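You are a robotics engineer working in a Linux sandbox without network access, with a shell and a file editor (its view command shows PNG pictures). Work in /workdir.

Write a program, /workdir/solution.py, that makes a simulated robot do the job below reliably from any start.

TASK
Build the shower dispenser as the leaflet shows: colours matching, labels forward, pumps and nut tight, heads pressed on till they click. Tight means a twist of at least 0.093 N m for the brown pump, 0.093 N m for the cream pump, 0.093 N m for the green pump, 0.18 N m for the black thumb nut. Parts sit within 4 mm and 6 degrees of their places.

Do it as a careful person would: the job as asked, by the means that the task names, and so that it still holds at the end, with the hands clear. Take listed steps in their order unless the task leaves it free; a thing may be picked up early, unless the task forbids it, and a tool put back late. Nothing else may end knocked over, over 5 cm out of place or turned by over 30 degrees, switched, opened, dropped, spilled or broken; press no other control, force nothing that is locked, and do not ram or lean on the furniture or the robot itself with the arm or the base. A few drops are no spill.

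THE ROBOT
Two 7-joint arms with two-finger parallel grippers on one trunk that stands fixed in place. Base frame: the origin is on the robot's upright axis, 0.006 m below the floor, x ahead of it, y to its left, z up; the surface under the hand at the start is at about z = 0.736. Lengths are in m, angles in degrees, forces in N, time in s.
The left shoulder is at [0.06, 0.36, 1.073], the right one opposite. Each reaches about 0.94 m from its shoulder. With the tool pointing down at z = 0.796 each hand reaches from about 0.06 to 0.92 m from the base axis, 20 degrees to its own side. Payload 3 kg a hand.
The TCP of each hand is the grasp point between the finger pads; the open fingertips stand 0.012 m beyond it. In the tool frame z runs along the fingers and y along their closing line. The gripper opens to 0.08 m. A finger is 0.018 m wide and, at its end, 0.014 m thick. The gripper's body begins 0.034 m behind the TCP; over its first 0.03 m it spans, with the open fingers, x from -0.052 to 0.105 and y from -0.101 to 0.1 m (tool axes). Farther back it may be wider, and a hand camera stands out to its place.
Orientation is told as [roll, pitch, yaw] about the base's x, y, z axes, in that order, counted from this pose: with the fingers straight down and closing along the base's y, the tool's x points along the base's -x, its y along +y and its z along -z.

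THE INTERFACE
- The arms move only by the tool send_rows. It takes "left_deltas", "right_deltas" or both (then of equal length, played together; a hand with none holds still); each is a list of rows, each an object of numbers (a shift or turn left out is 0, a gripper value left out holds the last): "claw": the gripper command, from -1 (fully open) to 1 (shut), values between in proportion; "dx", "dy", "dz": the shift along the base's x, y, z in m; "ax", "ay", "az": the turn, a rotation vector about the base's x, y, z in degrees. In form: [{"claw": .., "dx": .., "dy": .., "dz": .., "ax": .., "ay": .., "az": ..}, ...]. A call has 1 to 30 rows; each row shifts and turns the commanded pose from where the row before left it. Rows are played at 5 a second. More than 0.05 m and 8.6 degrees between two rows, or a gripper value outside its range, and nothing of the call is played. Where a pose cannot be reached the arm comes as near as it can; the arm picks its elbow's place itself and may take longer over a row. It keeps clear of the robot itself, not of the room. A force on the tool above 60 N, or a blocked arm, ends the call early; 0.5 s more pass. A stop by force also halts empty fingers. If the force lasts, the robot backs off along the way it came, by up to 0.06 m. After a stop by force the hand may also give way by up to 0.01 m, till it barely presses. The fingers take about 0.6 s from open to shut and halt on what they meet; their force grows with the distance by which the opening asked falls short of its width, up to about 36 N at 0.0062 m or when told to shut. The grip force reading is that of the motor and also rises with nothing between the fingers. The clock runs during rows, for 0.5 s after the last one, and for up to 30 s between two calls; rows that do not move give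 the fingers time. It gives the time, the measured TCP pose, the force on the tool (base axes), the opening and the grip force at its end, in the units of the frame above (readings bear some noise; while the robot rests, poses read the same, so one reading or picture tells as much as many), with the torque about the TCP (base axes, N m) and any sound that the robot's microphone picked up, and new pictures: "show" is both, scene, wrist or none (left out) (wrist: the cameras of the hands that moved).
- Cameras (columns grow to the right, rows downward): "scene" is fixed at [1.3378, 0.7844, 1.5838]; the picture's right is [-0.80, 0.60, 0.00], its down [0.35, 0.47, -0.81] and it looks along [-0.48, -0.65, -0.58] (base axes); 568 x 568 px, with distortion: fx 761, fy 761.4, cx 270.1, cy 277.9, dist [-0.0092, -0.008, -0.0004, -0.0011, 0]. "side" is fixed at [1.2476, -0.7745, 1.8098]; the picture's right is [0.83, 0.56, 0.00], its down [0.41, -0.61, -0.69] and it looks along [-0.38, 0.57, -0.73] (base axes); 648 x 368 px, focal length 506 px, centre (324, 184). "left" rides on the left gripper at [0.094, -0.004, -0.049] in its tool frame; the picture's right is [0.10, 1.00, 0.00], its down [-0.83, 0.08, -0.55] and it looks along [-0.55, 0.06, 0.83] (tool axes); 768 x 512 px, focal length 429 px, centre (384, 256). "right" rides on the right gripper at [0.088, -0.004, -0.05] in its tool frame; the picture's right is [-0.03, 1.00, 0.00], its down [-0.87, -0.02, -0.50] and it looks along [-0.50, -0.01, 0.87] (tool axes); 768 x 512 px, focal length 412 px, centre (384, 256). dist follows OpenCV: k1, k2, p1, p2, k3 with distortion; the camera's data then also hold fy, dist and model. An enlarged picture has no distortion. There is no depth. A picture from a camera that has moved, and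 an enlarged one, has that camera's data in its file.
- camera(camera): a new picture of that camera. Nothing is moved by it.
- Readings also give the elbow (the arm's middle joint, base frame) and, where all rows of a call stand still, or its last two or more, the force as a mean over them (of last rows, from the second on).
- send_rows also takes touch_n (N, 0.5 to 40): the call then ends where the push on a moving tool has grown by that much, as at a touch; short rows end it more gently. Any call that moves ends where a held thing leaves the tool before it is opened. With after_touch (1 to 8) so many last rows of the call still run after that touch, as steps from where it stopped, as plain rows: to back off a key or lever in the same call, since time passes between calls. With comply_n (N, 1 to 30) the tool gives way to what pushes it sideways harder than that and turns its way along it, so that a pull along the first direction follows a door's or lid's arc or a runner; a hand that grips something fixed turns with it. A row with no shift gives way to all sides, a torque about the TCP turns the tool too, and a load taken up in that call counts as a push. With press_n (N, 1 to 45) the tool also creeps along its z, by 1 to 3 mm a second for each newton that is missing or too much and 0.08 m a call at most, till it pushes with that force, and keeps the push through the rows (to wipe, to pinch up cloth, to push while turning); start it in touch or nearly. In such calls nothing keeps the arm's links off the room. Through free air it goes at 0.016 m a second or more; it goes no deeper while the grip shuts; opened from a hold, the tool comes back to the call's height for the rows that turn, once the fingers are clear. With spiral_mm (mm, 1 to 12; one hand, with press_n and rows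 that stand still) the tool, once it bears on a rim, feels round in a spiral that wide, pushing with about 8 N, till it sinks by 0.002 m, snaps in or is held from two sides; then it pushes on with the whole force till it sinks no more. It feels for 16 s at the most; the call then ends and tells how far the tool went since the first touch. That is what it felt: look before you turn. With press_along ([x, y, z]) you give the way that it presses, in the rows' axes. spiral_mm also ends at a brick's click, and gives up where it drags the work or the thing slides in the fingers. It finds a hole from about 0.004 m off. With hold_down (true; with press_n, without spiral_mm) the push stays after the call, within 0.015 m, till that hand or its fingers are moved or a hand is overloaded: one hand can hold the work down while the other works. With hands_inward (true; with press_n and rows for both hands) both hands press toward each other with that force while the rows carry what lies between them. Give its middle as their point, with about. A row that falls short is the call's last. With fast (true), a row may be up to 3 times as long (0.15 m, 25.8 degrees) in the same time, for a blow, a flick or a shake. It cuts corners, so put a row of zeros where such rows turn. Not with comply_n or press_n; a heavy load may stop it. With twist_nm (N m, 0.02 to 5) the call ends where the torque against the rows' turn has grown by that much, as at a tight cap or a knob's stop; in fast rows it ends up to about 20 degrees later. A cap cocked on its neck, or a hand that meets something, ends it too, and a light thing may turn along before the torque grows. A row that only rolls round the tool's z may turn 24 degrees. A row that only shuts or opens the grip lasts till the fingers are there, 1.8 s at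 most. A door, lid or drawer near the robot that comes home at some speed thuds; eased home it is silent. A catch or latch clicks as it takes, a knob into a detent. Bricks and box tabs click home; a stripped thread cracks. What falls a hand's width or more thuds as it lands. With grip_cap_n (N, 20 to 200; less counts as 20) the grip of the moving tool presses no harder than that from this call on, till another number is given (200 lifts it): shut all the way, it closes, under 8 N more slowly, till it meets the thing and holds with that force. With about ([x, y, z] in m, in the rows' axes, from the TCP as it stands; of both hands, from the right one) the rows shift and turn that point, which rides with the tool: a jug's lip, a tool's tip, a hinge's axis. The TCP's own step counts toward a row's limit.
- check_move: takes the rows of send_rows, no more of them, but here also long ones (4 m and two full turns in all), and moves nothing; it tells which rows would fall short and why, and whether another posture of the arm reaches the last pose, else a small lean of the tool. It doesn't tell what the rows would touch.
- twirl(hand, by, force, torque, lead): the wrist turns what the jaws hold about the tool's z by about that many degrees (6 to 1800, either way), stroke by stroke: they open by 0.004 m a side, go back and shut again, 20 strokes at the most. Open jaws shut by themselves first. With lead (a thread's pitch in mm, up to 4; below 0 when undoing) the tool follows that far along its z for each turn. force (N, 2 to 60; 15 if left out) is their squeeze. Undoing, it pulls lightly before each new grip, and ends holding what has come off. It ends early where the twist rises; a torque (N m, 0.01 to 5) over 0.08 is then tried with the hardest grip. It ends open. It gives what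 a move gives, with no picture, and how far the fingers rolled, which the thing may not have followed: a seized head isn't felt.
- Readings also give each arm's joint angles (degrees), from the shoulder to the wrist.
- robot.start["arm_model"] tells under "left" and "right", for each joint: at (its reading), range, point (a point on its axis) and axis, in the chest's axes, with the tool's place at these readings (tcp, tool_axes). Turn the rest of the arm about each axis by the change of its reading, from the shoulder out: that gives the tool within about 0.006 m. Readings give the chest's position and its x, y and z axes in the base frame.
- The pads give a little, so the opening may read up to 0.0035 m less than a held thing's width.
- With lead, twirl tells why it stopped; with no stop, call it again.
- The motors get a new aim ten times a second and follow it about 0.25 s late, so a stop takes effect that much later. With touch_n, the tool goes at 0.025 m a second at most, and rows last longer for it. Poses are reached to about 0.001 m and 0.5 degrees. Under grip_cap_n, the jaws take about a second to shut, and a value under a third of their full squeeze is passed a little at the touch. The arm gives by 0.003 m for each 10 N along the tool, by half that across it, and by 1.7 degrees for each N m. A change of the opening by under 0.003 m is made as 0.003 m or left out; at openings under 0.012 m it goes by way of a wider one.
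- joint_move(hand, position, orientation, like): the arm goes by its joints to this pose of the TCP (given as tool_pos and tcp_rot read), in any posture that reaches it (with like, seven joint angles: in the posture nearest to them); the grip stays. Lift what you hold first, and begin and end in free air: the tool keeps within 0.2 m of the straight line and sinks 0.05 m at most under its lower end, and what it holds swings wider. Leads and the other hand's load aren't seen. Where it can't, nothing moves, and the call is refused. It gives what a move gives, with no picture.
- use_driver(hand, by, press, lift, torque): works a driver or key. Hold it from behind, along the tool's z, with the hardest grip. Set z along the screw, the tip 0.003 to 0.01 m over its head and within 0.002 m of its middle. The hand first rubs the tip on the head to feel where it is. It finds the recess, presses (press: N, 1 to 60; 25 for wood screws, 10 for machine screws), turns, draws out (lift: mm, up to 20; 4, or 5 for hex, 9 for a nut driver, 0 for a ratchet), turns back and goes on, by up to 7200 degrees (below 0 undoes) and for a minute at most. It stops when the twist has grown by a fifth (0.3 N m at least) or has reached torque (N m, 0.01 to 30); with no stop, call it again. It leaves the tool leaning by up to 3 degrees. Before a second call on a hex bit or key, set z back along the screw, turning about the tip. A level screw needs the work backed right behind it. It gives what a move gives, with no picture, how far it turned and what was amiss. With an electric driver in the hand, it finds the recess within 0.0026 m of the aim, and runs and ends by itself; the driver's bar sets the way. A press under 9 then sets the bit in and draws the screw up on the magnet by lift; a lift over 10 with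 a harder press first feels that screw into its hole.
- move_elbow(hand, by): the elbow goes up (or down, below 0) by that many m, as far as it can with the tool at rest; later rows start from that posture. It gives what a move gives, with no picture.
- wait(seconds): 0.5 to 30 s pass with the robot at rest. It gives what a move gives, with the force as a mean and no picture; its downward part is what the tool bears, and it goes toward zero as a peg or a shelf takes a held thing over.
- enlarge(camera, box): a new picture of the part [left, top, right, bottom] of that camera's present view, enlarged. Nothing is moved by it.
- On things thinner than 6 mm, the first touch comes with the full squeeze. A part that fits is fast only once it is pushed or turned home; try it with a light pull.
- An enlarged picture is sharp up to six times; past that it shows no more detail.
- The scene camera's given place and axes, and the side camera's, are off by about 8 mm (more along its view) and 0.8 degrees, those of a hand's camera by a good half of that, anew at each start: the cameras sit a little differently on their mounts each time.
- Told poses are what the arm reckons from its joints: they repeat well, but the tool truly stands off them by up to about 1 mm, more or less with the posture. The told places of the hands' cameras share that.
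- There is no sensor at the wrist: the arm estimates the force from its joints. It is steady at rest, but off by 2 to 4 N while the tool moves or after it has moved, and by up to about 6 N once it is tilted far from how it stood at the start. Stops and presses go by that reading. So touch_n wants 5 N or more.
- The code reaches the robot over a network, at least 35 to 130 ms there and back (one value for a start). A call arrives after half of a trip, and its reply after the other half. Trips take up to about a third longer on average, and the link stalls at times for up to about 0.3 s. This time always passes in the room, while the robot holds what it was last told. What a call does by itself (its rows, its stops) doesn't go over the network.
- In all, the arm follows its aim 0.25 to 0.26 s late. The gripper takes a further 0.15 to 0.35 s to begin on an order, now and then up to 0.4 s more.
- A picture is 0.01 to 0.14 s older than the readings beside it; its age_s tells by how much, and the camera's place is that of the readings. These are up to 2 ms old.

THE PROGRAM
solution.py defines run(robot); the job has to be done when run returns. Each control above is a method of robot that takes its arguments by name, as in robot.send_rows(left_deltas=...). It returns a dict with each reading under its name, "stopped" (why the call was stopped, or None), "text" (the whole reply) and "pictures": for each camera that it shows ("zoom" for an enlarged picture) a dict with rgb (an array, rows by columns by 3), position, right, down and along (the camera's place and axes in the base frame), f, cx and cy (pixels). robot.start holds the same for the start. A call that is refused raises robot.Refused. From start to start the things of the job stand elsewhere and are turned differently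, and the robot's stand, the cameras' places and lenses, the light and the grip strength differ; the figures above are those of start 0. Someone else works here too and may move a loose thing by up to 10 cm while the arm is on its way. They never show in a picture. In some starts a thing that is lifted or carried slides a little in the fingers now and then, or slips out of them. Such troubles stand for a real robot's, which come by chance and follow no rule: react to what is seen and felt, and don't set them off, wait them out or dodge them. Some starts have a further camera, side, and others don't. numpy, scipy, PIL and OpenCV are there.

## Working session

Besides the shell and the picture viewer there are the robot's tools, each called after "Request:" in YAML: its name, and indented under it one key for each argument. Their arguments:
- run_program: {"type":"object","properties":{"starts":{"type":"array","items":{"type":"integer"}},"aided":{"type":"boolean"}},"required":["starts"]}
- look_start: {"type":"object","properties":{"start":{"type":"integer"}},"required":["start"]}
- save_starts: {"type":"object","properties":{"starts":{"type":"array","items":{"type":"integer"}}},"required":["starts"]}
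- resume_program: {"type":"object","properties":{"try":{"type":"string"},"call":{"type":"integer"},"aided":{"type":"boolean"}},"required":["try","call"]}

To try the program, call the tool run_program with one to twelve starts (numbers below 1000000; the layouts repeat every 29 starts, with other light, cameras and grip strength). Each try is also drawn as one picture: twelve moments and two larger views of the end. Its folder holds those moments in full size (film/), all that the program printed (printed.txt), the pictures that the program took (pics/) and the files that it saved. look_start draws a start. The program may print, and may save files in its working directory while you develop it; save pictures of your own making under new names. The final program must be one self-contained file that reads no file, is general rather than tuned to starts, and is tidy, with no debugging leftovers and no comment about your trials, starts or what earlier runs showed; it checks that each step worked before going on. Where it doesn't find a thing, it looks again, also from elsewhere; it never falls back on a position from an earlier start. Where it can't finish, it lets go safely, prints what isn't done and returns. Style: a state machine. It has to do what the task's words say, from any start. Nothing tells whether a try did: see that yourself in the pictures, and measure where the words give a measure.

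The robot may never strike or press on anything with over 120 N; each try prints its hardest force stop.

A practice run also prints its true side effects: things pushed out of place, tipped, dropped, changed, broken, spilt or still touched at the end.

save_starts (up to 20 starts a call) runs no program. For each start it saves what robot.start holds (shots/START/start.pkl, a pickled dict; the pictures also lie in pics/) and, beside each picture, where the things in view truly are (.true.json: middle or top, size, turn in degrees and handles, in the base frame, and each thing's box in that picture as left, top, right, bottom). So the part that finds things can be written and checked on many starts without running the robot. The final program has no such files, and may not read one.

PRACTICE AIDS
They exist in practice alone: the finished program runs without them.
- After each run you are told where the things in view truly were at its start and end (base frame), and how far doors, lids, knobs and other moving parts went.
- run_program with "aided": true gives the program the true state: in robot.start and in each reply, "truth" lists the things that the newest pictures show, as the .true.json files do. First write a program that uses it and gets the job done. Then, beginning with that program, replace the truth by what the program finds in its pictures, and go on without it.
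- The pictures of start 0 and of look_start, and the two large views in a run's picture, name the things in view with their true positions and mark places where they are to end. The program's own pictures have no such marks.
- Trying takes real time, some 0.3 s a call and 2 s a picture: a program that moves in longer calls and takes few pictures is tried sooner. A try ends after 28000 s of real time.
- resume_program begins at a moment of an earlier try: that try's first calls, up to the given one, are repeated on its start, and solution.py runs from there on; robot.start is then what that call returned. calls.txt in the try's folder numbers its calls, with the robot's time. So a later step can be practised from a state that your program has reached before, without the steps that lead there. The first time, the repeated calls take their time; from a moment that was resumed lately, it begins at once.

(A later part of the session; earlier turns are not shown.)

```bash
cd /workdir; cat src/c_vision.py
```

```text
from b_models import *
# ---------------------------------------------------------------- pictures

class Mount:
    """What is known of one camera: the correction of its told place, and how it shows the board and the table."""

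    def __init__(self):
        self.pose, self.board, self.wood = np.eye(4), np.log([110, 125, 110]), np.array([0.4, 0.24, -0.2])


class View:
    """A picture with its camera."""

    def __init__(self, picture, mount=None, tool=None, width=None):
        self.rgb, self.f = np.ascontiguousarray(picture["rgb"]), picture["f"]
        self.centre = np.array([picture["cx"], picture["cy"]]) - 0.5
        self.size = np.array(self.rgb.shape[1::-1])
        axes = np.array([picture["right"], picture["down"], picture["along"]]).T
        self.told = pose(Rotation.from_matrix(axes).as_matrix(), picture["position"])
        self.mount, self.slack, self.tool, self.width = mount or Mount(), np.zeros(6), tool, width
        self.blinds = [] if tool is None else [Body(gripper_shape(width), tool)]

    @cached_property
    def smooth(self):
        return cv2.GaussianBlur(self.rgb.astype(np.float32), (0, 0), 0.8)

    @property
    def pose(self):
        return nudged(self.told @ self.mount.pose, self.slack)

    @property
    def eye(self):
        return self.pose[:3, 3]

    def project(self, points):
        """Pixels and depths of points."""
        place = self.pose
        local = (points - place[:3, 3]) @ place[:3, :3]
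        return self.centre + self.f * local[..., :2] / np.maximum(local[..., 2:], 1e-3), local[..., 2]

    def within(self, pixels, border=4):
        return ((pixels > border) & (pixels < self.size - 1 - border)).all(-1)

    def sees(self, points, bodies=(), swell=1 * MM):
        seen, eye = self.within(self.project(points)[0]), self.eye
        for body, margin in [(b, 3 * MM) for b in self.blinds] + [(b, swell) for b in bodies]:
            seen[seen] = ~body.hides(points[seen], eye, margin)
        return seen

    def colours(self, points):
        return sample(self.smooth, self.project(points)[0])

    def balance(self, board, wood):
        """Takes the colours at these points of the board and of the table as the measure of all others."""
        if len(board) > 20:
            self.mount.board = np.median(np.log(self.colours(board) + 8), axis=0)
        self.board = self.mount.board
        if len(board) > 20 and len(wood) > 20:
            self.mount.wood = np.median(self.hues(wood), axis=1)
        self.wood = self.mount.wood

    def hues(self, points):
        """Light, redness and blueness at these points, as logarithms against the board's."""
        red, green, blue = np.moveaxis(np.log(self.colours(points) + 8) - self.board, -1, 0)
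        return (red + green + blue) / 3, red - green, blue - green

    def shows(self, colour, points):
        """How likely it is that this colour is what shows at each point."""
        (light, red, blue), (wood_light, wood_red, wood_blue) = self.hues(points), self.wood
        margins = {"green": (-0.08 - red - blue, 0.05 - red, 0.02 - blue),
                   "brown": (red - max(0.2, wood_red - 0.03), (wood_light - 0.15 - light) / 3),
                   "cream": ((light - 0.1) / 3, 0.55 * (wood_red - wood_blue) + 0.04 - red + blue, red + blue - 0.03),
                   "black": ((-0.12 - light) / 3, red + blue - 0.08, blue + 0.05),
                   "steel": (red + blue - 0.07, blue + 0.04, red - 0.02),
                   "blue": (blue - 0.08, 0.04 - red)}[colour]
        return special.expit(np.array(margins) / 0.02).prod(0)

    def fingertips(self):
        """The trace of the camera's own fingertips, which does not depend on where the arm stands."""
        rigid = copy.copy(self)
        rigid.slack, rigid.blinds = np.zeros(6), []
        return traces(Body(fingertip_shape(self.width), self.tool), [rigid])

    @cached_property
    def edge_distances(self):
        """For eight directions, the distance from each pixel to an edge that runs that way, in quarter pixels."""
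        roots = 2 * np.sqrt(cv2.GaussianBlur(self.smooth, (0, 0), 0.7) + 15)
        grey = unit(roots)
        slopes = [cv2.Sobel(roots, -1, *order, scale=0.25) for order in ((1, 0), (0, 1))]
        gx, gy = (2.4 * g - 1.4 * grey * (g * grey).sum(-1, keepdims=True) for g in slopes)
        double = ((gx + 1j * gy) ** 2).mean(-1)
        slope = 100 * np.sqrt(double)
        edges = cv2.Canny(slope.real.astype(np.int16), slope.imag.astype(np.int16), 35, 75, L2gradient=True) > 0
        way = np.angle(-double, deg=True) / 2
        maps = [cv2.distanceTransform(np.uint8(~edges | (np.abs(wrap(way - 22.5 * k, 180)) > 24)), cv2.DIST_L2, 3)
                for k in range(8)]
        return np.uint8(np.minimum(maps, 63) * 4)

    def edges(self, pixels, normals, reach):
        """Offsets along the normals to the likeliest edge within reach pixels, and how clear each is (0 to 1)."""
        steps = np.arange(-np.ceil(reach) - 2, np.ceil(reach) + 2.5)
        aside = np.array([-1.5, 0, 1.5])[:, None, None, None] * (normals[:, ::-1] * [1, -1])[:, None]
        strips = sample(self.smooth, pixels[:, None] + steps[:, None] * normals[:, None] + aside)
        middle = strips.mean(0)
        across = contrast(middle[:, 2:], middle[:, :-2])
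        sideways = contrast(strips[0], strips[2])[:, 2:-2] / 1.5
        before, here, after = across[:, :-2], across[:, 1:-1], across[:, 2:]
        strength = here / np.sqrt(middle[:, 2:-2].mean(-1) + 15)
        clear = ((here >= before) & (here > after) & (here > 1.7 * sideways)) * strength ** 2 / (strength ** 2 + 0.4)
        best = (clear * (1 + 0.1 * np.log1p(strength)) * np.exp(-(steps[2:-2] / reach) ** 2)).argmax(1)
        a, b, c, clear = (values[np.arange(len(best)), best] for values in (before, here, after, clear))
        return steps[best + 2] + np.clip(0.5 * (a - c) / np.minimum(a - 2 * b + c, -1e-6), -0.5, 0.5), clear


def sample(image, pixels):
    flat = np.clip(pixels, -9999, 9999).reshape(-1, 2).astype(np.float32)
    padded = np.vstack([flat, np.zeros((256 - len(flat) % 256, 2), np.float32)]).reshape(-1, 256, 2)
    values = cv2.remap(image, padded, None, cv2.INTER_LINEAR, borderMode=cv2.BORDER_REPLICATE)
    return values.reshape((-1,) + image.shape[2:])[:len(flat)].reshape(pixels.shape[:-1] + image.shape[2:])


def contrast(a, b):
    """How much two colours differ; a change of hue counts for more than a change of light."""
    change, grey = a - b, a + b + 1
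    light = np.einsum("...k,...k", change, grey) ** 2 / np.einsum("...k,...k", grey, grey)
    return np.sqrt(np.maximum(light + 6 * (np.einsum("...k,...k", change, change) - light), 0) / 3)


class Trace:
    """The edges of a body that a view should show."""

    def __init__(self, body, view, others=(), most=400):
        self.body, self.view = body, view
        shape, eye = body.shape, apply(inverse(body.pose), view.eye)
        index = np.flatnonzero(shape.outline(eye))
        index = index[view.within(view.project(apply(body.pose, shape.points[index]))[0])]
        stride = len(index) // most + 1
        index = index[::stride]
        index = index[~shape.hides(shape.points[index], eye)]
        self.index = index[view.sees(apply(body.pose, shape.points[index]), [b for b in others if b is not body])]
        sight = unit(eye - shape.points[self.index])
        self.lengths = shape.lengths[self.index] * norm(np.cross(shape.tangents[self.index], sight))

    def match(self, reach, growth=1.0):
        """Seeks each edge within reach metres of where it should be."""
        body, view = self.body, self.view
        self.points = apply(body.pose, body.shape.points[self.index] * growth)
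        self.pixels, depths = view.project(self.points)
        ahead = view.project(self.points + 1e-4 * body.shape.tangents[self.index] @ body.pose[:3, :3].T)[0]
        self.normals = unit(ahead - self.pixels)[:, ::-1] * [1, -1]
        self.reach = float(np.clip(reach * view.f / np.median(depths), 1.5, 40))
        self.offsets, self.clear = view.edges(self.pixels, self.normals, self.reach)
        spread = 0.35 * self.reach
        self.weights = self.lengths * self.clear / (1 + (self.offsets / spread) ** 2) / (spread + 0.5) ** 2
        slant = ((self.pixels - view.centre) * self.normals).sum(1) / view.f
        self.slopes = np.c_[self.normals, -slant] * (view.f / depths[:, None]) @ view.pose[:3, :3].T
        return self

    def rates(self, origin):
        """Pixels of offset for each unit of a shift, and of a turn about origin."""
        return np.c_[self.slopes, np.cross(self.points - origin, self.slopes)]

    @property
    def hits(self):
        return self.clear * np.exp(-(self.offsets / (0.75 * self.reach)) ** 2)


def traces(body, views, others=(), most=400):
    return [trace for trace in (Trace(body, view, others, most) for view in views) if len(trace.index) > 5]


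def agreement(body, views, others=(), reach=1.5 * MM):
    """The share of the body's edges that the views confirm."""
    matched = [trace.match(reach) for trace in traces(body, views, others)]
    return sum(t.hits @ t.lengths for t in matched) / (sum(t.lengths.sum() for t in matched) + 5)


def likeness(shape, poses, moves, views, others=(), blur=3 * MM):
    """A quick guess of agreement() for each of many poses near one place, after each of these moves."""
    centre = apply(poses, shape.middle).mean(0)
    falloff = np.arange(256, dtype=np.float32) / 4
    hits, total = np.zeros((len(poses), len(moves))), np.full(len(poses), 1e-6)
    for view in views:
        middle, depth = view.project(centre)
        if depth < 0.03 or not view.within(middle, -shape.radius * view.f / depth):
            continue
        eyes = apply(inverse(poses), view.eye)
        weights = shape.outline(eyes) * shape.lengths * np.sqrt(1.001 - (unit(eyes) @ shape.tangents.T) ** 2)
        sums, count = weights.sum(1), 64
        marks = (np.cumsum(sums) - sums)[:, None] + sums[:, None] * (np.arange(count) + 0.5) / count
        index = np.searchsorted(np.cumsum(weights), marks) % weights.shape[1]
        points = apply(poses, shape.points[index])
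        pixels = view.project(points)[0]
        ahead = view.project(apply(poses, (shape.points + 1e-4 * shape.tangents)[index]))[0]
        way = np.round(heading(ahead - pixels) / 22.5).astype(np.int32) % 8
        seen = view.sees(points.reshape(-1, 3), others).reshape(index.shape).astype(np.float32)
        spots = pixels.round().astype(np.int32) @ np.int32([1, view.size[0]]) + way * np.int32(view.size.prod())
        steps = (view.project(centre + moves)[0] - middle).round().astype(np.int32) @ np.int32([1, view.size[0]])
        near = np.exp(-(falloff * np.float32(depth / (blur * view.f))) ** 2)
        found = near[view.edge_distances.take(spots[..., None] + steps, mode="clip")]
        hits += (seen[:, None] @ found)[:, 0]
        total += seen.sum(1)
    return hits / (0.7 * total + 0.3 * total.max() + 5)[:, None]


def likeliest(shape, poses, moves, *sight):
    scores = likeness(shape, poses, moves, *sight) - norm(moves)
    which, move = np.unravel_index(scores.argmax(), scores.shape)
    return shift(moves[move]) @ poses[which]


# How far a body may be off its supposed pose, along and about three axes.
FREE = (0.01, 0.01, 0.01, 0.3, 0.3, 0.3)
LEVEL = (0.01, 0.01, 1e-6, 1e-6, 1e-6, 0.3)
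NUDGED = (0.003, 0.003, 1e-6, 1e-6, 1e-6, 0.05)
SHIFTED = (0.003, 0.003, 0.0003, 1e-6, 1e-6, 1e-6)
PINCHED = (0.002, 0.001, 0.002, 0.02, 0.1, 0.05)


def fit(body, views, reaches, others=(), freedom=FREE, axes=np.eye(3), stretch=False, riders=()):
    """Moves a body, with the riders on it, till its edges lie on those of the views.

    reaches: how far edges are sought (mm), round by round. With stretch the body may also seem larger or
    smaller than its shape; gives that factor.
    """
    first, growth, group = body.pose, 1.0, [body, *riders]
    both = np.kron(np.eye(2), axes)
    prior = np.eye(7) * (400 if stretch else 1e14)
    prior[:6, :6] = both @ np.diag(np.array(freedom) ** -2.0) @ both.T
    for reach in reaches:
        shown = [trace for member in group for trace in traces(member, views, others)]
        for _ in range(2):
            normal, pull, origin = prior.copy(), prior[:, :6] @ difference(body.pose, first), body.pose[:3, 3]
            for trace in shown:
                trace.match(reach * MM, growth)
                rates = np.c_[trace.rates(origin), (trace.slopes * (trace.points - origin)).sum(1)]
                normal += rates.T @ (rates * trace.weights[:, None])
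                pull += rates.T @ (trace.weights * trace.offsets)
            step = np.linalg.solve(normal, pull)
            motion, growth = nudged(body.pose, step) @ inverse(body.pose), growth + step[6]
            for member in group:
                member.pose = motion @ member.pose
    return growth


# ---------------------------------------------------------------- the fixture

TABLE_HEIGHT = 0.736
SLACK = np.array([0.5 * MM] * 3 + [0.001] * 3)


def find_board(views):
    """A rough pose of the work board: the large oblong that is greener and darker than the wood round it."""
    cell = 0.008
    xs, ys = np.arange(0.1, 1.3, cell), np.arange(-1.0, 1.0, cell)
    floor = np.stack(np.meshgrid(xs, ys, [TABLE_HEIGHT], indexing="ij"), -1)[:, :, 0]
    votes, counts = np.zeros((2,) + floor.shape[:2], np.float32)
    for view in views:
        pixels = view.project(floor)[0]
        seen = view.within(pixels)
        colour = np.log(sample(cv2.blur(view.smooth, (5, 5)), pixels) + 4)
        green, light = colour[..., 1] - colour[..., 0], colour[..., 0]
        if seen.sum() > 500:
            wood = seen & (light >= np.percentile(light[seen], 60))
            green, light = green - np.median(green[wood]), light - np.median(light[wood])
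            votes += seen * np.where((green > 0.07) & (light < -0.25) & (light > -1.4), 1, -1)
            counts += seen
    votes /= np.maximum(counts, 1)
    patch = np.stack(np.meshgrid(*[np.arange(-55, 56) * cell] * 2, [0], indexing="ij"), -1)[:, :, 0]
    half = np.array([np.ptp(BOARD_X), np.ptp(BOARD_Y)]) * MM / 2
    best = (-np.inf, None)
    for yaw in range(0, 180, 2):
        outside = (np.abs(patch @ turn(Z, yaw)[:3, :2]) - half).max(-1)
        mask = (outside < 0) * 1.0 - ((outside > 0.01) & (outside < 0.06))
        score = cv2.filter2D(votes, -1, (mask / np.abs(mask).sum()).astype(np.float32), borderType=cv2.BORDER_CONSTANT)
        if score.max() > best[0]:
            best = (score.max(), shift(floor.reshape(-1, 3)[score.argmax()]) @ turn(Z, yaw))
    return best[1] if best[0] > 0.25 else None


def calibrate(fixture, views, tips, reaches, others=()):
    """Fits the places of the cameras and, given fingertips to go by, the fixture's pose and size. Gives its growth."""
    mounts = list({id(view.mount): view.mount for view in views}.values())
    growth = 1.0
    for reach in reaches:
        shown = traces(fixture, views, others, 900)
        slack = SLACK if reach < 4 else SLACK / 100
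        spreads = np.concatenate([[0.02, 0.02, 0.02, 1e-7, 1e-7, 0.1, 0.05] if tips else [1e-7] * 7]
                                 + [[0.004] * 3 + [0.01] * 3] * len(mounts) + [slack] * len(shown))
        for _ in range(2):
            normal = np.diag(spreads ** -2.0)
            pull = -normal @ np.concatenate([np.zeros(7)] + [difference(np.eye(4), m.pose) for m in mounts]
                                            + [trace.view.slack for trace in shown])
            for k, trace in enumerate(shown):
                trace.match(reach * MM, growth)
                camera, origin = trace.view.pose, fixture.pose[:3, 3]
                own = -trace.rates(camera[:3, 3])
                rates = np.c_[trace.rates(origin), (trace.slopes * (trace.points - origin)).sum(1),
                              own @ np.kron(np.eye(2), camera[:3, :3]), own]
                at = np.r_[0:7, 7 + 6 * mounts.index(trace.view.mount) + np.arange(6),
                           7 + 6 * (len(mounts) + k) + np.arange(6)]
                normal[np.ix_(at, at)] += rates.T @ (rates * trace.weights[:, None])
                pull[at] += rates.T @ (trace.weights * trace.offsets)
            for trace in tips:
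                camera = trace.match(MM).view.pose
                rates = -trace.rates(camera[:3, 3]) @ np.kron(np.eye(2), camera[:3, :3])
                at = 7 + 6 * mounts.index(trace.view.mount) + np.arange(6)
                normal[np.ix_(at, at)] += rates.T @ (rates * trace.weights[:, None])
                pull[at] += rates.T @ (trace.weights * trace.offsets)
            step = np.linalg.solve(normal, pull)
            fixture.pose, growth = nudged(fixture.pose, step), growth * (1 + step[6])
            steps = step[7:].reshape(-1, 6)
            for mount, move in zip(mounts, steps):
                mount.pose = mount.pose @ nudged(np.eye(4), move)
            for trace, move in zip(shown, steps[len(mounts):]):
                trace.view.slack = trace.view.slack + move
    return growth


def seat_camera(tips):
    """Shifts a hand's camera till it sees its own fingertips where they are."""
    body, mount = tips[0].body, tips[0].view.mount
    mount.pose = np.eye(4)
    depths, moves = box([0], [0], np.arange(-18, 19) * MM), box(*[np.arange(-14, 14, 0.5) * MM] * 2, [0])
    score = -(norm(depths[:, None] + moves) / 0.04) ** 2 * len(tips)
    for trace in tips:
        axes = trace.view.pose[:3, :3].T
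        score += likeness(body.shape, shift(depths @ axes) @ trace.body.pose, moves @ axes, [trace.view], blur=0.6 * MM)
    depth, move = np.unravel_index(score.argmax(), score.shape)
    mount.pose = shift(-depths[depth] - moves[move])


def find_fixture(rough, views):
    """The fixture and the kit's scale, or None. This calibrates the cameras of the views."""
    tips = [trace for view in views for trace in view.fingertips()]
    for least, scale in itertools.product((0.68, 0.55), (1.0, 1.06, 0.95)):
        for view in views:
            view.slack = np.zeros(6)
        for mount in {trace.view.mount for trace in tips}:
            seat_camera([trace for trace in tips if trace.view.mount is mount])
        board = Body(board_shape(scale), rough @ shift([0, -np.mean(BOARD_Y) * MM, 0]))
        for reaches in ((35, 25, 18), (15, 12, 8, 5)):
            scale *= calibrate(board, views, tips, reaches)
            board.shape = board_shape(scale)
        shape = fixture_shape(scale)
        ways = [Body(shape, about(board.middle, turn(Z, yaw)) @ board.pose) for yaw in (0, 180)]
        fixture = max(ways, key=lambda body: agreement(body, views, reach=5 * MM))
        for reaches in ((8, 6, 4), (3, 2, 1.2)):
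            scale *= calibrate(fixture, views, tips, reaches)
            fixture.shape = fixture_shape(scale)
        if agreement(fixture, views) > least:
            return fixture, scale
    return None


# ---------------------------------------------------------------- the things round the board

def edge_support(starts, ends, views):
    """How well the views show a straight edge between each of these pairs of points."""
    points = np.linspace(*np.broadcast_arrays(starts, ends), 24)
    hits = total = 0
    for view in views:
        pixels = view.project(points)[0]
        seen = view.within(pixels)
        way = np.round(heading(pixels[-1] - pixels[0]) / 22.5).astype(int) % 8
        column, row = np.moveaxis(np.clip(pixels.round(), 0, view.size - 1).astype(int), -1, 0)
        hits = hits + (seen * np.exp(-(view.edge_distances[way, row, column] / 8) ** 2)).sum(0)
        total = total + seen.sum(0)
    return hits / (total + 20)


def find_leaflet(table, views):
    """The leaflet on its stand behind the board. table is the fixture's frame, lowered to the table's top."""
    places = table @ shift(box([0], np.arange(0.125, 0.3, 0.002), [0]))[:, None] @ turn(Z, np.arange(-15, 15, 0.5))
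    support = edge_support(apply(places, -0.17 * X), apply(places, 0.17 * X), views)
    foot = places[np.unravel_index(support.argmax(), support.shape)]
    ends = []
    for side in (-1, 1):
        corners = box(side * np.arange(0.08, 0.36, 0.001), [0], [0])
        support = edge_support(apply(foot, corners), apply(foot, corners + [0, 0.11, 0.204]), views)
        ends.append(corners[np.flatnonzero(support > 0.55 * support.max())[-1], 0] - side * 1.5 * MM)
    scale = (ends[1] - ends[0]) / 0.391
    leaflet = Body(leaflet_shape(scale), foot @ shift([np.mean(ends), 0.086 * scale, 0]))
    leaflet.shape = leaflet_shape(scale * fit(leaflet, views, (4, 3), freedom=LEVEL, stretch=True))
    return leaflet if 0.85 < scale < 1.35 else None


def find_basket(table, views):
    """The basket, by its rim round the blue cloth in it."""
    cells = box(np.arange(-0.9, 0.9, 0.01), np.arange(-0.4, 0.4, 0.01), [0.04])
    blue = np.zeros(len(cells))
    for view in (view for view in views if view.tool is not None):
        blue += view.sees(apply(table, cells)) * (view.shows("blue", apply(table, cells)) - 0.5)
    if (blue > 0).sum() < 30:
        return None
    cloth = np.median(cells[blue > 0], axis=0) * [1, 1, 0]
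    offsets, heights, best = np.arange(0.08, 0.2, 0.0015), np.arange(0.072, 0.105, 0.002), (0, None)
    for yaw in np.arange(-10, 11):
        place = table @ shift(cloth) @ turn(Z, yaw)
        sides, middles = place @ turn(Z, [0, 90, 180, 270]), box(offsets, [0], heights)
        support = edge_support(apply(sides, middles - 0.08 * Y), apply(sides, middles + 0.08 * Y), views)
        likely = np.abs(offsets - np.array([0.12, 0.155, 0.12, 0.155])[:, None]) < 0.04
        support = (support.reshape(4, len(offsets), -1) + 0.3 * offsets[:, None]) * likely[..., None]
        score = support.max(1).sum(0)
        if score.max() > best[0]:
            east, north, west, south = offsets[support[..., score.argmax()].argmax(1)] + 2 * MM
            shape = basket_shape((east + west) / 2 / MM, (north + south) / 2 / MM, heights[score.argmax()] / MM + 1)
            best = (score.max(), Body(shape, place @ shift([(east - west) / 2, (north - south) / 2, 0])))
    return best[1]
```

```bash
cd /workdir; cat src/d_scene.py
```

```text
from c_vision import *
# ---------------------------------------------------------------- the scene

class Obstacles:
    """Points to keep clear of, above a ground whose height is given by a function."""

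    FAR = 0.025

    def __init__(self, points, ground=lambda points: -1):
        self.points, self.ground = points, ground
        self.tree = cKDTree(points, balanced_tree=False, compact_nodes=False)

    def gaps(self, centres, radii):
        """The least gap that each group of balls leaves."""
        distance = self.tree.query(centres, distance_upper_bound=np.max(radii) + self.FAR, eps=0.02)[0]
        return (np.minimum(distance, centres[..., 2] - self.ground(centres)) - radii).min(-1, initial=self.FAR)


class Part(Body):
    """A loose part of the kit. Its pose is None while it is not known where it is."""

    def __init__(self, kind, colour, shape):
        super().__init__(shape)
        self.kind, self.colour, self.name = kind, colour, f"{colour} {kind}"
        self.round, self.faced = kind in ("pump", "nut"), kind != "bottle"
        self.handled = self.fastened = self.done = False
        self.clarity = 0.45 if self.name == "green head" else 0.62
        self.core = (shape.solids[0].min(0) + shape.solids[0].max(0)) / 2

    @property
    def centre(self):
        return apply(self.pose, self.core)

    def lies(self):
        """The orientations in which the part can rest, as poses that put its core at the origin."""
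        side = turn(X, 90)
        ways = {"bottle": [(np.eye(4), 90, 10), (side, 360, 10), (turn(X, 55), 360, 15)],
                "pump": [(side, 360, 6), (turn(X, 79), 360, 6), (np.eye(4), 1, 1)],
                "plate": [(np.eye(4), 360, 4), (turn(X, 171), 360, 4)],
                "nut": [(np.eye(4), 1, 1), (side, 180, 20)],
                "head": [(way, 360, 15) for way in [*turn(X, [0, -25, 25, 180]), *side @ turn(Z, [-76, 76])]]}
        turns = [turn(Z, np.arange(0, span, step)) @ way for way, span, step in ways[self.kind]]
        return np.concatenate(turns) @ shift(-self.core)


class Scene:
    """What is known about the things on the table."""

    def __init__(self):
        self.fixture, self.furniture, self.parts, self.order = None, [], {}, COLOURS
        self.random, self.mishaps = np.random.default_rng(0), []

    def furnish(self, fixture, scale):
        self.fixture = Body(Shape(*bench_pieces(), scale, spacing=4, grain=3), fixture.pose)
        self.holder = Body(Shape(*holder_pieces(), scale, spacing=3, grain=3), fixture.pose)
        self.furniture, self.unit = [self.fixture, self.holder], scale * MM
        self.table = fixture.pose @ shift(-Z * BOARD_DEPTH * self.unit)
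        for kind, make in PART_SHAPES.items():
            shape = make(scale)
            for colour in {"plate": ["steel"], "nut": ["black"]}.get(kind, COLOURS):
                self.parts[kind, colour] = Part(kind, colour, shape)

    def at(self, millimetres):
        """Points of the fixture."""
        return apply(self.fixture.pose, np.asarray(millimetres) * self.unit)

    def seat(self, part):
        """The pose of a part in the finished dispenser."""
        if part.kind in ("plate", "nut"):
            point = {"plate": [0, POCKETS[1, 1], POST[2]], "nut": POST + Z * PLATE}[part.kind]
        else:
            point = POCKETS[self.order.index(part.colour)] + Z * SEAT_HEIGHTS[part.kind]
        return self.holder.pose @ shift(np.array(point) * self.unit)

    def bodies(self, without=()):
        return [body for body in (*self.furniture, *self.parts.values()) if body.pose is not None and body not in without]

    def loose(self):
        return [part for part in self.parts.values() if part.pose is not None and not part.done]

    def supposing(self, places):
        """A copy of the scene in which some parts have these other places, or none."""
        other = copy.copy(self)
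        other.parts = {key: copy.copy(part) if part in places else part for key, part in self.parts.items()}
        for part, place in places.items():
            other.parts[part.kind, part.colour].pose = place
        return other

    def holds(self, point):
        """Whether a point lies over the holder or a hole of the rack."""
        over_holder = (np.abs(apply(inverse(self.holder.pose), point)[:2]) < np.array([95, 45]) * self.unit).all()
        return over_holder or norm(self.at(RACK_HOLES) - point).min() < 0.015

    def dread(self, tools):
        """A cost for tool poses that are like those at which something has gone wrong."""
        apart = [difference(tools, mishap) / ([0.03] * 3 + [0.45] * 3) for mishap in self.mishaps if tools.size]
        return sum(1.2 * np.exp(-norm(steps) ** 2) for steps in apart)

    def ground(self, points):
        if self.fixture is None:
            return TABLE_HEIGHT + 0.29
        local = (points - self.fixture.pose[:3, 3]) @ self.fixture.pose[:3, :2] / self.unit
        inside = (np.abs(local[..., 0]) < BOARD_X[1]) & (local[..., 1] > BOARD_Y[0]) & (local[..., 1] < BOARD_Y[1])
        return np.where(inside, self.fixture.pose[2, 3], self.table[2, 3])

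    def obstacles(self, without=()):
        skins = [apply(body.pose, body.shape.skin) for body in self.bodies(without)]
        return Obstacles(np.vstack(skins + [np.zeros((1, 3))]), self.ground)

    def clearance(self, points, without=(), most=0.015):
        """The least gap from each group of points to the bodies; below zero where it sinks into one."""
        return np.min([body.clearances(points, most).min(-1) for body in self.bodies(without)], axis=0)

    def balance(self, view):
        if self.fixture is None:
            return view
        board = self.at(box(np.linspace(*BOARD_X, 90), np.linspace(*BOARD_Y, 36), [2]))
        wood = self.at(box(np.linspace(-400, 400, 60), (-260, -230, -200, -185, 125, 140, 155), [2 - BOARD_DEPTH]))
        view.balance(*(spots[view.sees(spots, self.bodies())] for spots in (board, wood)))
        return view

    # -- finding parts

    def tint(self, colour, points, views, others, doubt=0.1):
        """How surely each point shows this colour in all views that see it."""
        total = count = 0
        for view in views:
            seen = view.sees(points, others)
            total, count = total + seen * np.sqrt(view.shows(colour, points)), count + seen
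        return (total / (count + doubt)) ** 2

    def seeds(self, part, views, near, radius):
        """Places where the part may rest, since its colour stands out just above them; the likeliest first."""
        size, height = {"bottle": (0.02, 0.024), "plate": (0.04, 0.004)}.get(part.kind, (0.01, 0.012))
        step, others = size / 2.5, self.bodies([part])
        span = np.arange(-radius, radius, step)
        cells = box(span, span, [0]) + near
        cells[:, 2] = self.ground(cells)
        tint = np.zeros(len(cells))
        local = np.abs(apply(inverse(self.table), cells)[:, :2]) / [0.42, 0.26]
        remoteness = np.clip(local.max(1), 1, None)
        close = remoteness < 1.7
        tint[close] = self.tint(part.colour, cells[close] + height * Z, views, others, 1.0)
        tint = tint.reshape(len(span), -1)
        blob = ndimage.gaussian_filter(tint, 1.3) - 0.9 * ndimage.gaussian_filter(tint, 5)
        peaks = np.flatnonzero((blob == ndimage.maximum_filter(blob, 7)) & (blob > 0.025))
        seeds = list(cells[peaks[np.argsort(-blob.ravel()[peaks] / remoteness[peaks] ** 3)]])
        perches = list(self.at(RACK_HOLES + Z * TUBE_END)) * (part.kind == "pump")
        if part.handled:
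            tops = thinned(self.obstacles([part]).points, 0.006)
            tops = tops[(tops[:, 2] > self.ground(tops) + 0.01) & (norm((tops - near)[:, :2]) < radius)]
            tint = self.tint(part.colour, tops + height * Z, views, others, 1.0)
            perches += list(thinned(tops[np.argsort(-tint)[:min(30, (tint > 0.15).sum())]], 0.03)[:3])
        return seeds[:1] + perches + seeds[1:24]

    def lift(self, part):
        """How far the part is above the ground."""
        corners = apply(part.pose, part.shape.corners)
        return np.percentile(corners[:, 2] - self.ground(corners), 3)

    def credit(self, part, views):
        """How well the views bear out the part's outline and colour at its pose."""
        others, solid = self.bodies([part]), part.shape.solids[0]
        inner = apply(part.pose, part.core + 0.6 * (solid - part.core)[::len(solid) // 40 + 1])
        seen = sum(view.sees(inner, others) for view in views) > 0
        tint = self.tint(part.colour, inner[seen], views, others).mean() if seen.any() else 0
        return agreement(part, views, others) * min(1, 0.4 + 1.5 * tint, 0.6 + seen.mean()) * (self.lift(part) > -5 * MM)

    def bore_shows(self, head, views):
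        """Whether the upper end of a head is dark in its middle, as its underside is."""
        end = (HEAD + 0.5 if tilt(head.pose) < 90 else -0.5)
        points = apply(head.pose, np.vstack([ring(1, end, sides=8), ring(7, end, sides=8)]) * self.unit)
        lights = [view.hues(points)[0] for view in views if view.sees(points, self.bodies(), 0).all()]
        return sum(np.median(light[8:]) - light[:8].mean() - 0.2 for light in lights) > 0

    def seems_flipped(self, part, views):
        """Whether a head or the nut, whose outlines hardly tell it, lies the other way up than supposed."""
        upward = part.pose[2, 2]
        if part.kind == "head" and abs(upward) > 0.7:
            return self.bore_shows(part, views) == (upward > 0)
        return part.kind == "nut" and abs(upward) > 0.95 and 2.8 * MM < -upward * self.lift(part) < 7 * MM

    def refine(self, part, guess, views):
        """Fits the part from a close guess. Gives its credit and its pose."""
        part.pose, others = guess, self.bodies([part])
        fit(part, views, (4, 2.5, 1.5), others)
        if self.seems_flipped(part, views):
            part.pose = part.pose @ about(part.core, turn(Y, 180))
            fit(part, views, (4, 2.5, 1.5), others)
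        return self.credit(part, views), part.pose

    def settle(self, part, guess, views):
        """Like refine(), from a rough guess."""
        for blur in (4 * MM, 3 * MM):
            spins = self.random.normal(size=(60, 3)) * 2.2 * blur / part.shape.radius * (np.arange(60) > 0)[:, None]
            poses = about(apply(guess, part.core), pose(Rotation.from_rotvec(spins).as_matrix())) @ guess
            guess = likeliest(part.shape, poses, box(*[np.arange(-2, 3) * 0.7 * blur] * 3), views,
                              self.bodies([part]), blur)
        return self.refine(part, guess, views)

    def guesses(self, part, seed, views):
        """The three best poses for a part that rests near the seed, each with its score."""
        lies, found = part.lies(), []
        blur, count = {"bottle": (4.5 * MM, 7), "plate": (5 * MM, 14)}.get(part.kind, (3 * MM, 4))
        moves = box(*[np.arange(-count, count + 1) * blur] * 2, [0])
        poses = shift(seed - np.outer(apply(lies, part.shape.corners)[..., 2].min(1), Z)) @ lies
        scores = likeness(part.shape, poses, moves, views, self.bodies([part]), blur)
        for _ in range(3):
            which, move = np.unravel_index(scores.argmax(), scores.shape)
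            found.append((scores[which, move], shift(moves[move]) @ poses[which]))
            scores[norm(difference(poses, poses[which])[:, 3:]) < 0.7] = 0
        return found

    def find(self, part, views):
        """Seeks a part: round where it should be, or else all over the table. Tells whether it was found."""
        before, found = part.pose, [(0.7 * part.clarity, None)]
        seeds = self.seeds(part, views, *((self.fixture.middle, 0.65) if before is None else (part.centre, 0.15)))
        if before is not None:
            credit, place = self.refine(part, before, views)
            found.append((credit + 0.04, place))
        for first in range(0, len(seeds), 4):
            guesses = [guess for seed in seeds[first:first + 4] for guess in self.guesses(part, seed, views)]
            guesses.sort(key=lambda guess: -guess[0])
            found += [self.settle(part, guess, views) for score, guess in guesses[:4]
                      if score > max(0.8 * guesses[0][0], 0.2)]
            if max(credit for credit, _ in found) > part.clarity:
                break
        part.pose = max(found, key=lambda item: item[0])[1]
        if part.kind == "bottle":
            self.keep_face(part, before)
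        if part.pose is not None and part.kind != "pump" and abs(self.lift(part)) < 3 * MM \
                and np.radians(tilt(part.pose)) * part.shape.radius < 3 * MM:
            part.pose = about(part.centre, swing(part.pose[:3, 2], Z)) @ part.pose
            part.pose = shift(-Z * self.lift(part)) @ part.pose
        return part.pose is not None

    def track(self, views):
        """Follows the board and the holder, which slide when they are pushed."""
        built = [part for part in self.parts.values() if part.done]
        for body, riders in ((self.fixture, []), (self.holder, built)):
            others = [other for other in self.bodies() if other is not body]
            places = [(agreement(body, views, others), body.pose)]
            for reaches in ((4, 2.5, 1.5), (25, 15, 8, 4, 2)):
                fit(body, views, reaches, others, NUDGED if reaches[0] < 10 else LEVEL, riders=riders)
                places.append((agreement(body, views, others) - 0.15 * (reaches[0] > 10), body.pose))
                if places[-1][0] > 0.55:
                    break
            motion = max(places, key=lambda item: item[0] if item[0] > 0.4 else 0)[1] @ inverse(body.pose)
            for member in (body, *riders):
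                member.pose = motion @ member.pose

    # -- print and colours

    def read_order(self, views):
        """Which colour goes into which pocket, by the tags on the holder's front."""
        tags = [apply(self.holder.pose, box(x + np.linspace(-20, 20, 9), [TAG_Y], (16, 31)) * self.unit)
                for x in POCKETS[:, 0]]
        tints = {colour: [self.tint(colour, tag, views, self.bodies()).mean() for tag in tags] for colour in COLOURS}
        self.order = max(itertools.permutations(COLOURS),
                         key=lambda order: sum(tints[colour][k] for k, colour in enumerate(order)))

    @staticmethod
    def keep_face(bottle, before):
        """A bottle's label is still known to be on the same face only if the bottle is much where it was."""
        bottle.faced &= before is not None and bottle.pose is not None
        if bottle.faced:
            ways = bottle.pose @ turn(Z, SQUARE)
            apart = norm(difference(ways, before) / ([0.015] * 3 + [0.4] * 3))
            bottle.pose, bottle.faced = ways[apart.argmin()], bool(apart.min() < 1)

    def read_label(self, bottle, views):
        """Turns a bottle's frame to where its label is. Gives the normals of the faces that are still in doubt."""
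        faces, strengths = bottle.pose @ turn(Z, SQUARE), np.full(4, np.nan)
        heights = np.add.outer(LABEL_ROWS, np.add.outer((-1.5, 0, 1.5), (-0.7, 0, 0.7)))
        patch = box(np.arange(-13, 13, 0.5), [-BOTTLE_HALF], heights.ravel()) * self.unit
        for (k, face), view in itertools.product(enumerate(faces), views):
            points = apply(face, patch)
            if angle(view.eye - points.mean(0), -face[:3, 1]) < 68 and view.sees(points[::37], self.bodies([bottle])).all():
                light = view.hues(points)[0].reshape(-1, *heights.shape).mean((0, 3))
                below, name, above = light * (-4 if bottle.colour == "cream" else 1)
                strengths[k] = np.fmax(strengths[k], (name - np.maximum(below, above)).max())
        unseen = np.isnan(strengths)
        if (strengths > 0.1).any() or unseen.sum() == 1:
            bottle.pose, bottle.faced = faces[np.where(unseen, 0.1, strengths).argmax()], True
        elif not unseen[0]:
            bottle.faced = False
        return -faces[unseen & (not bottle.faced), :3, 1]
```

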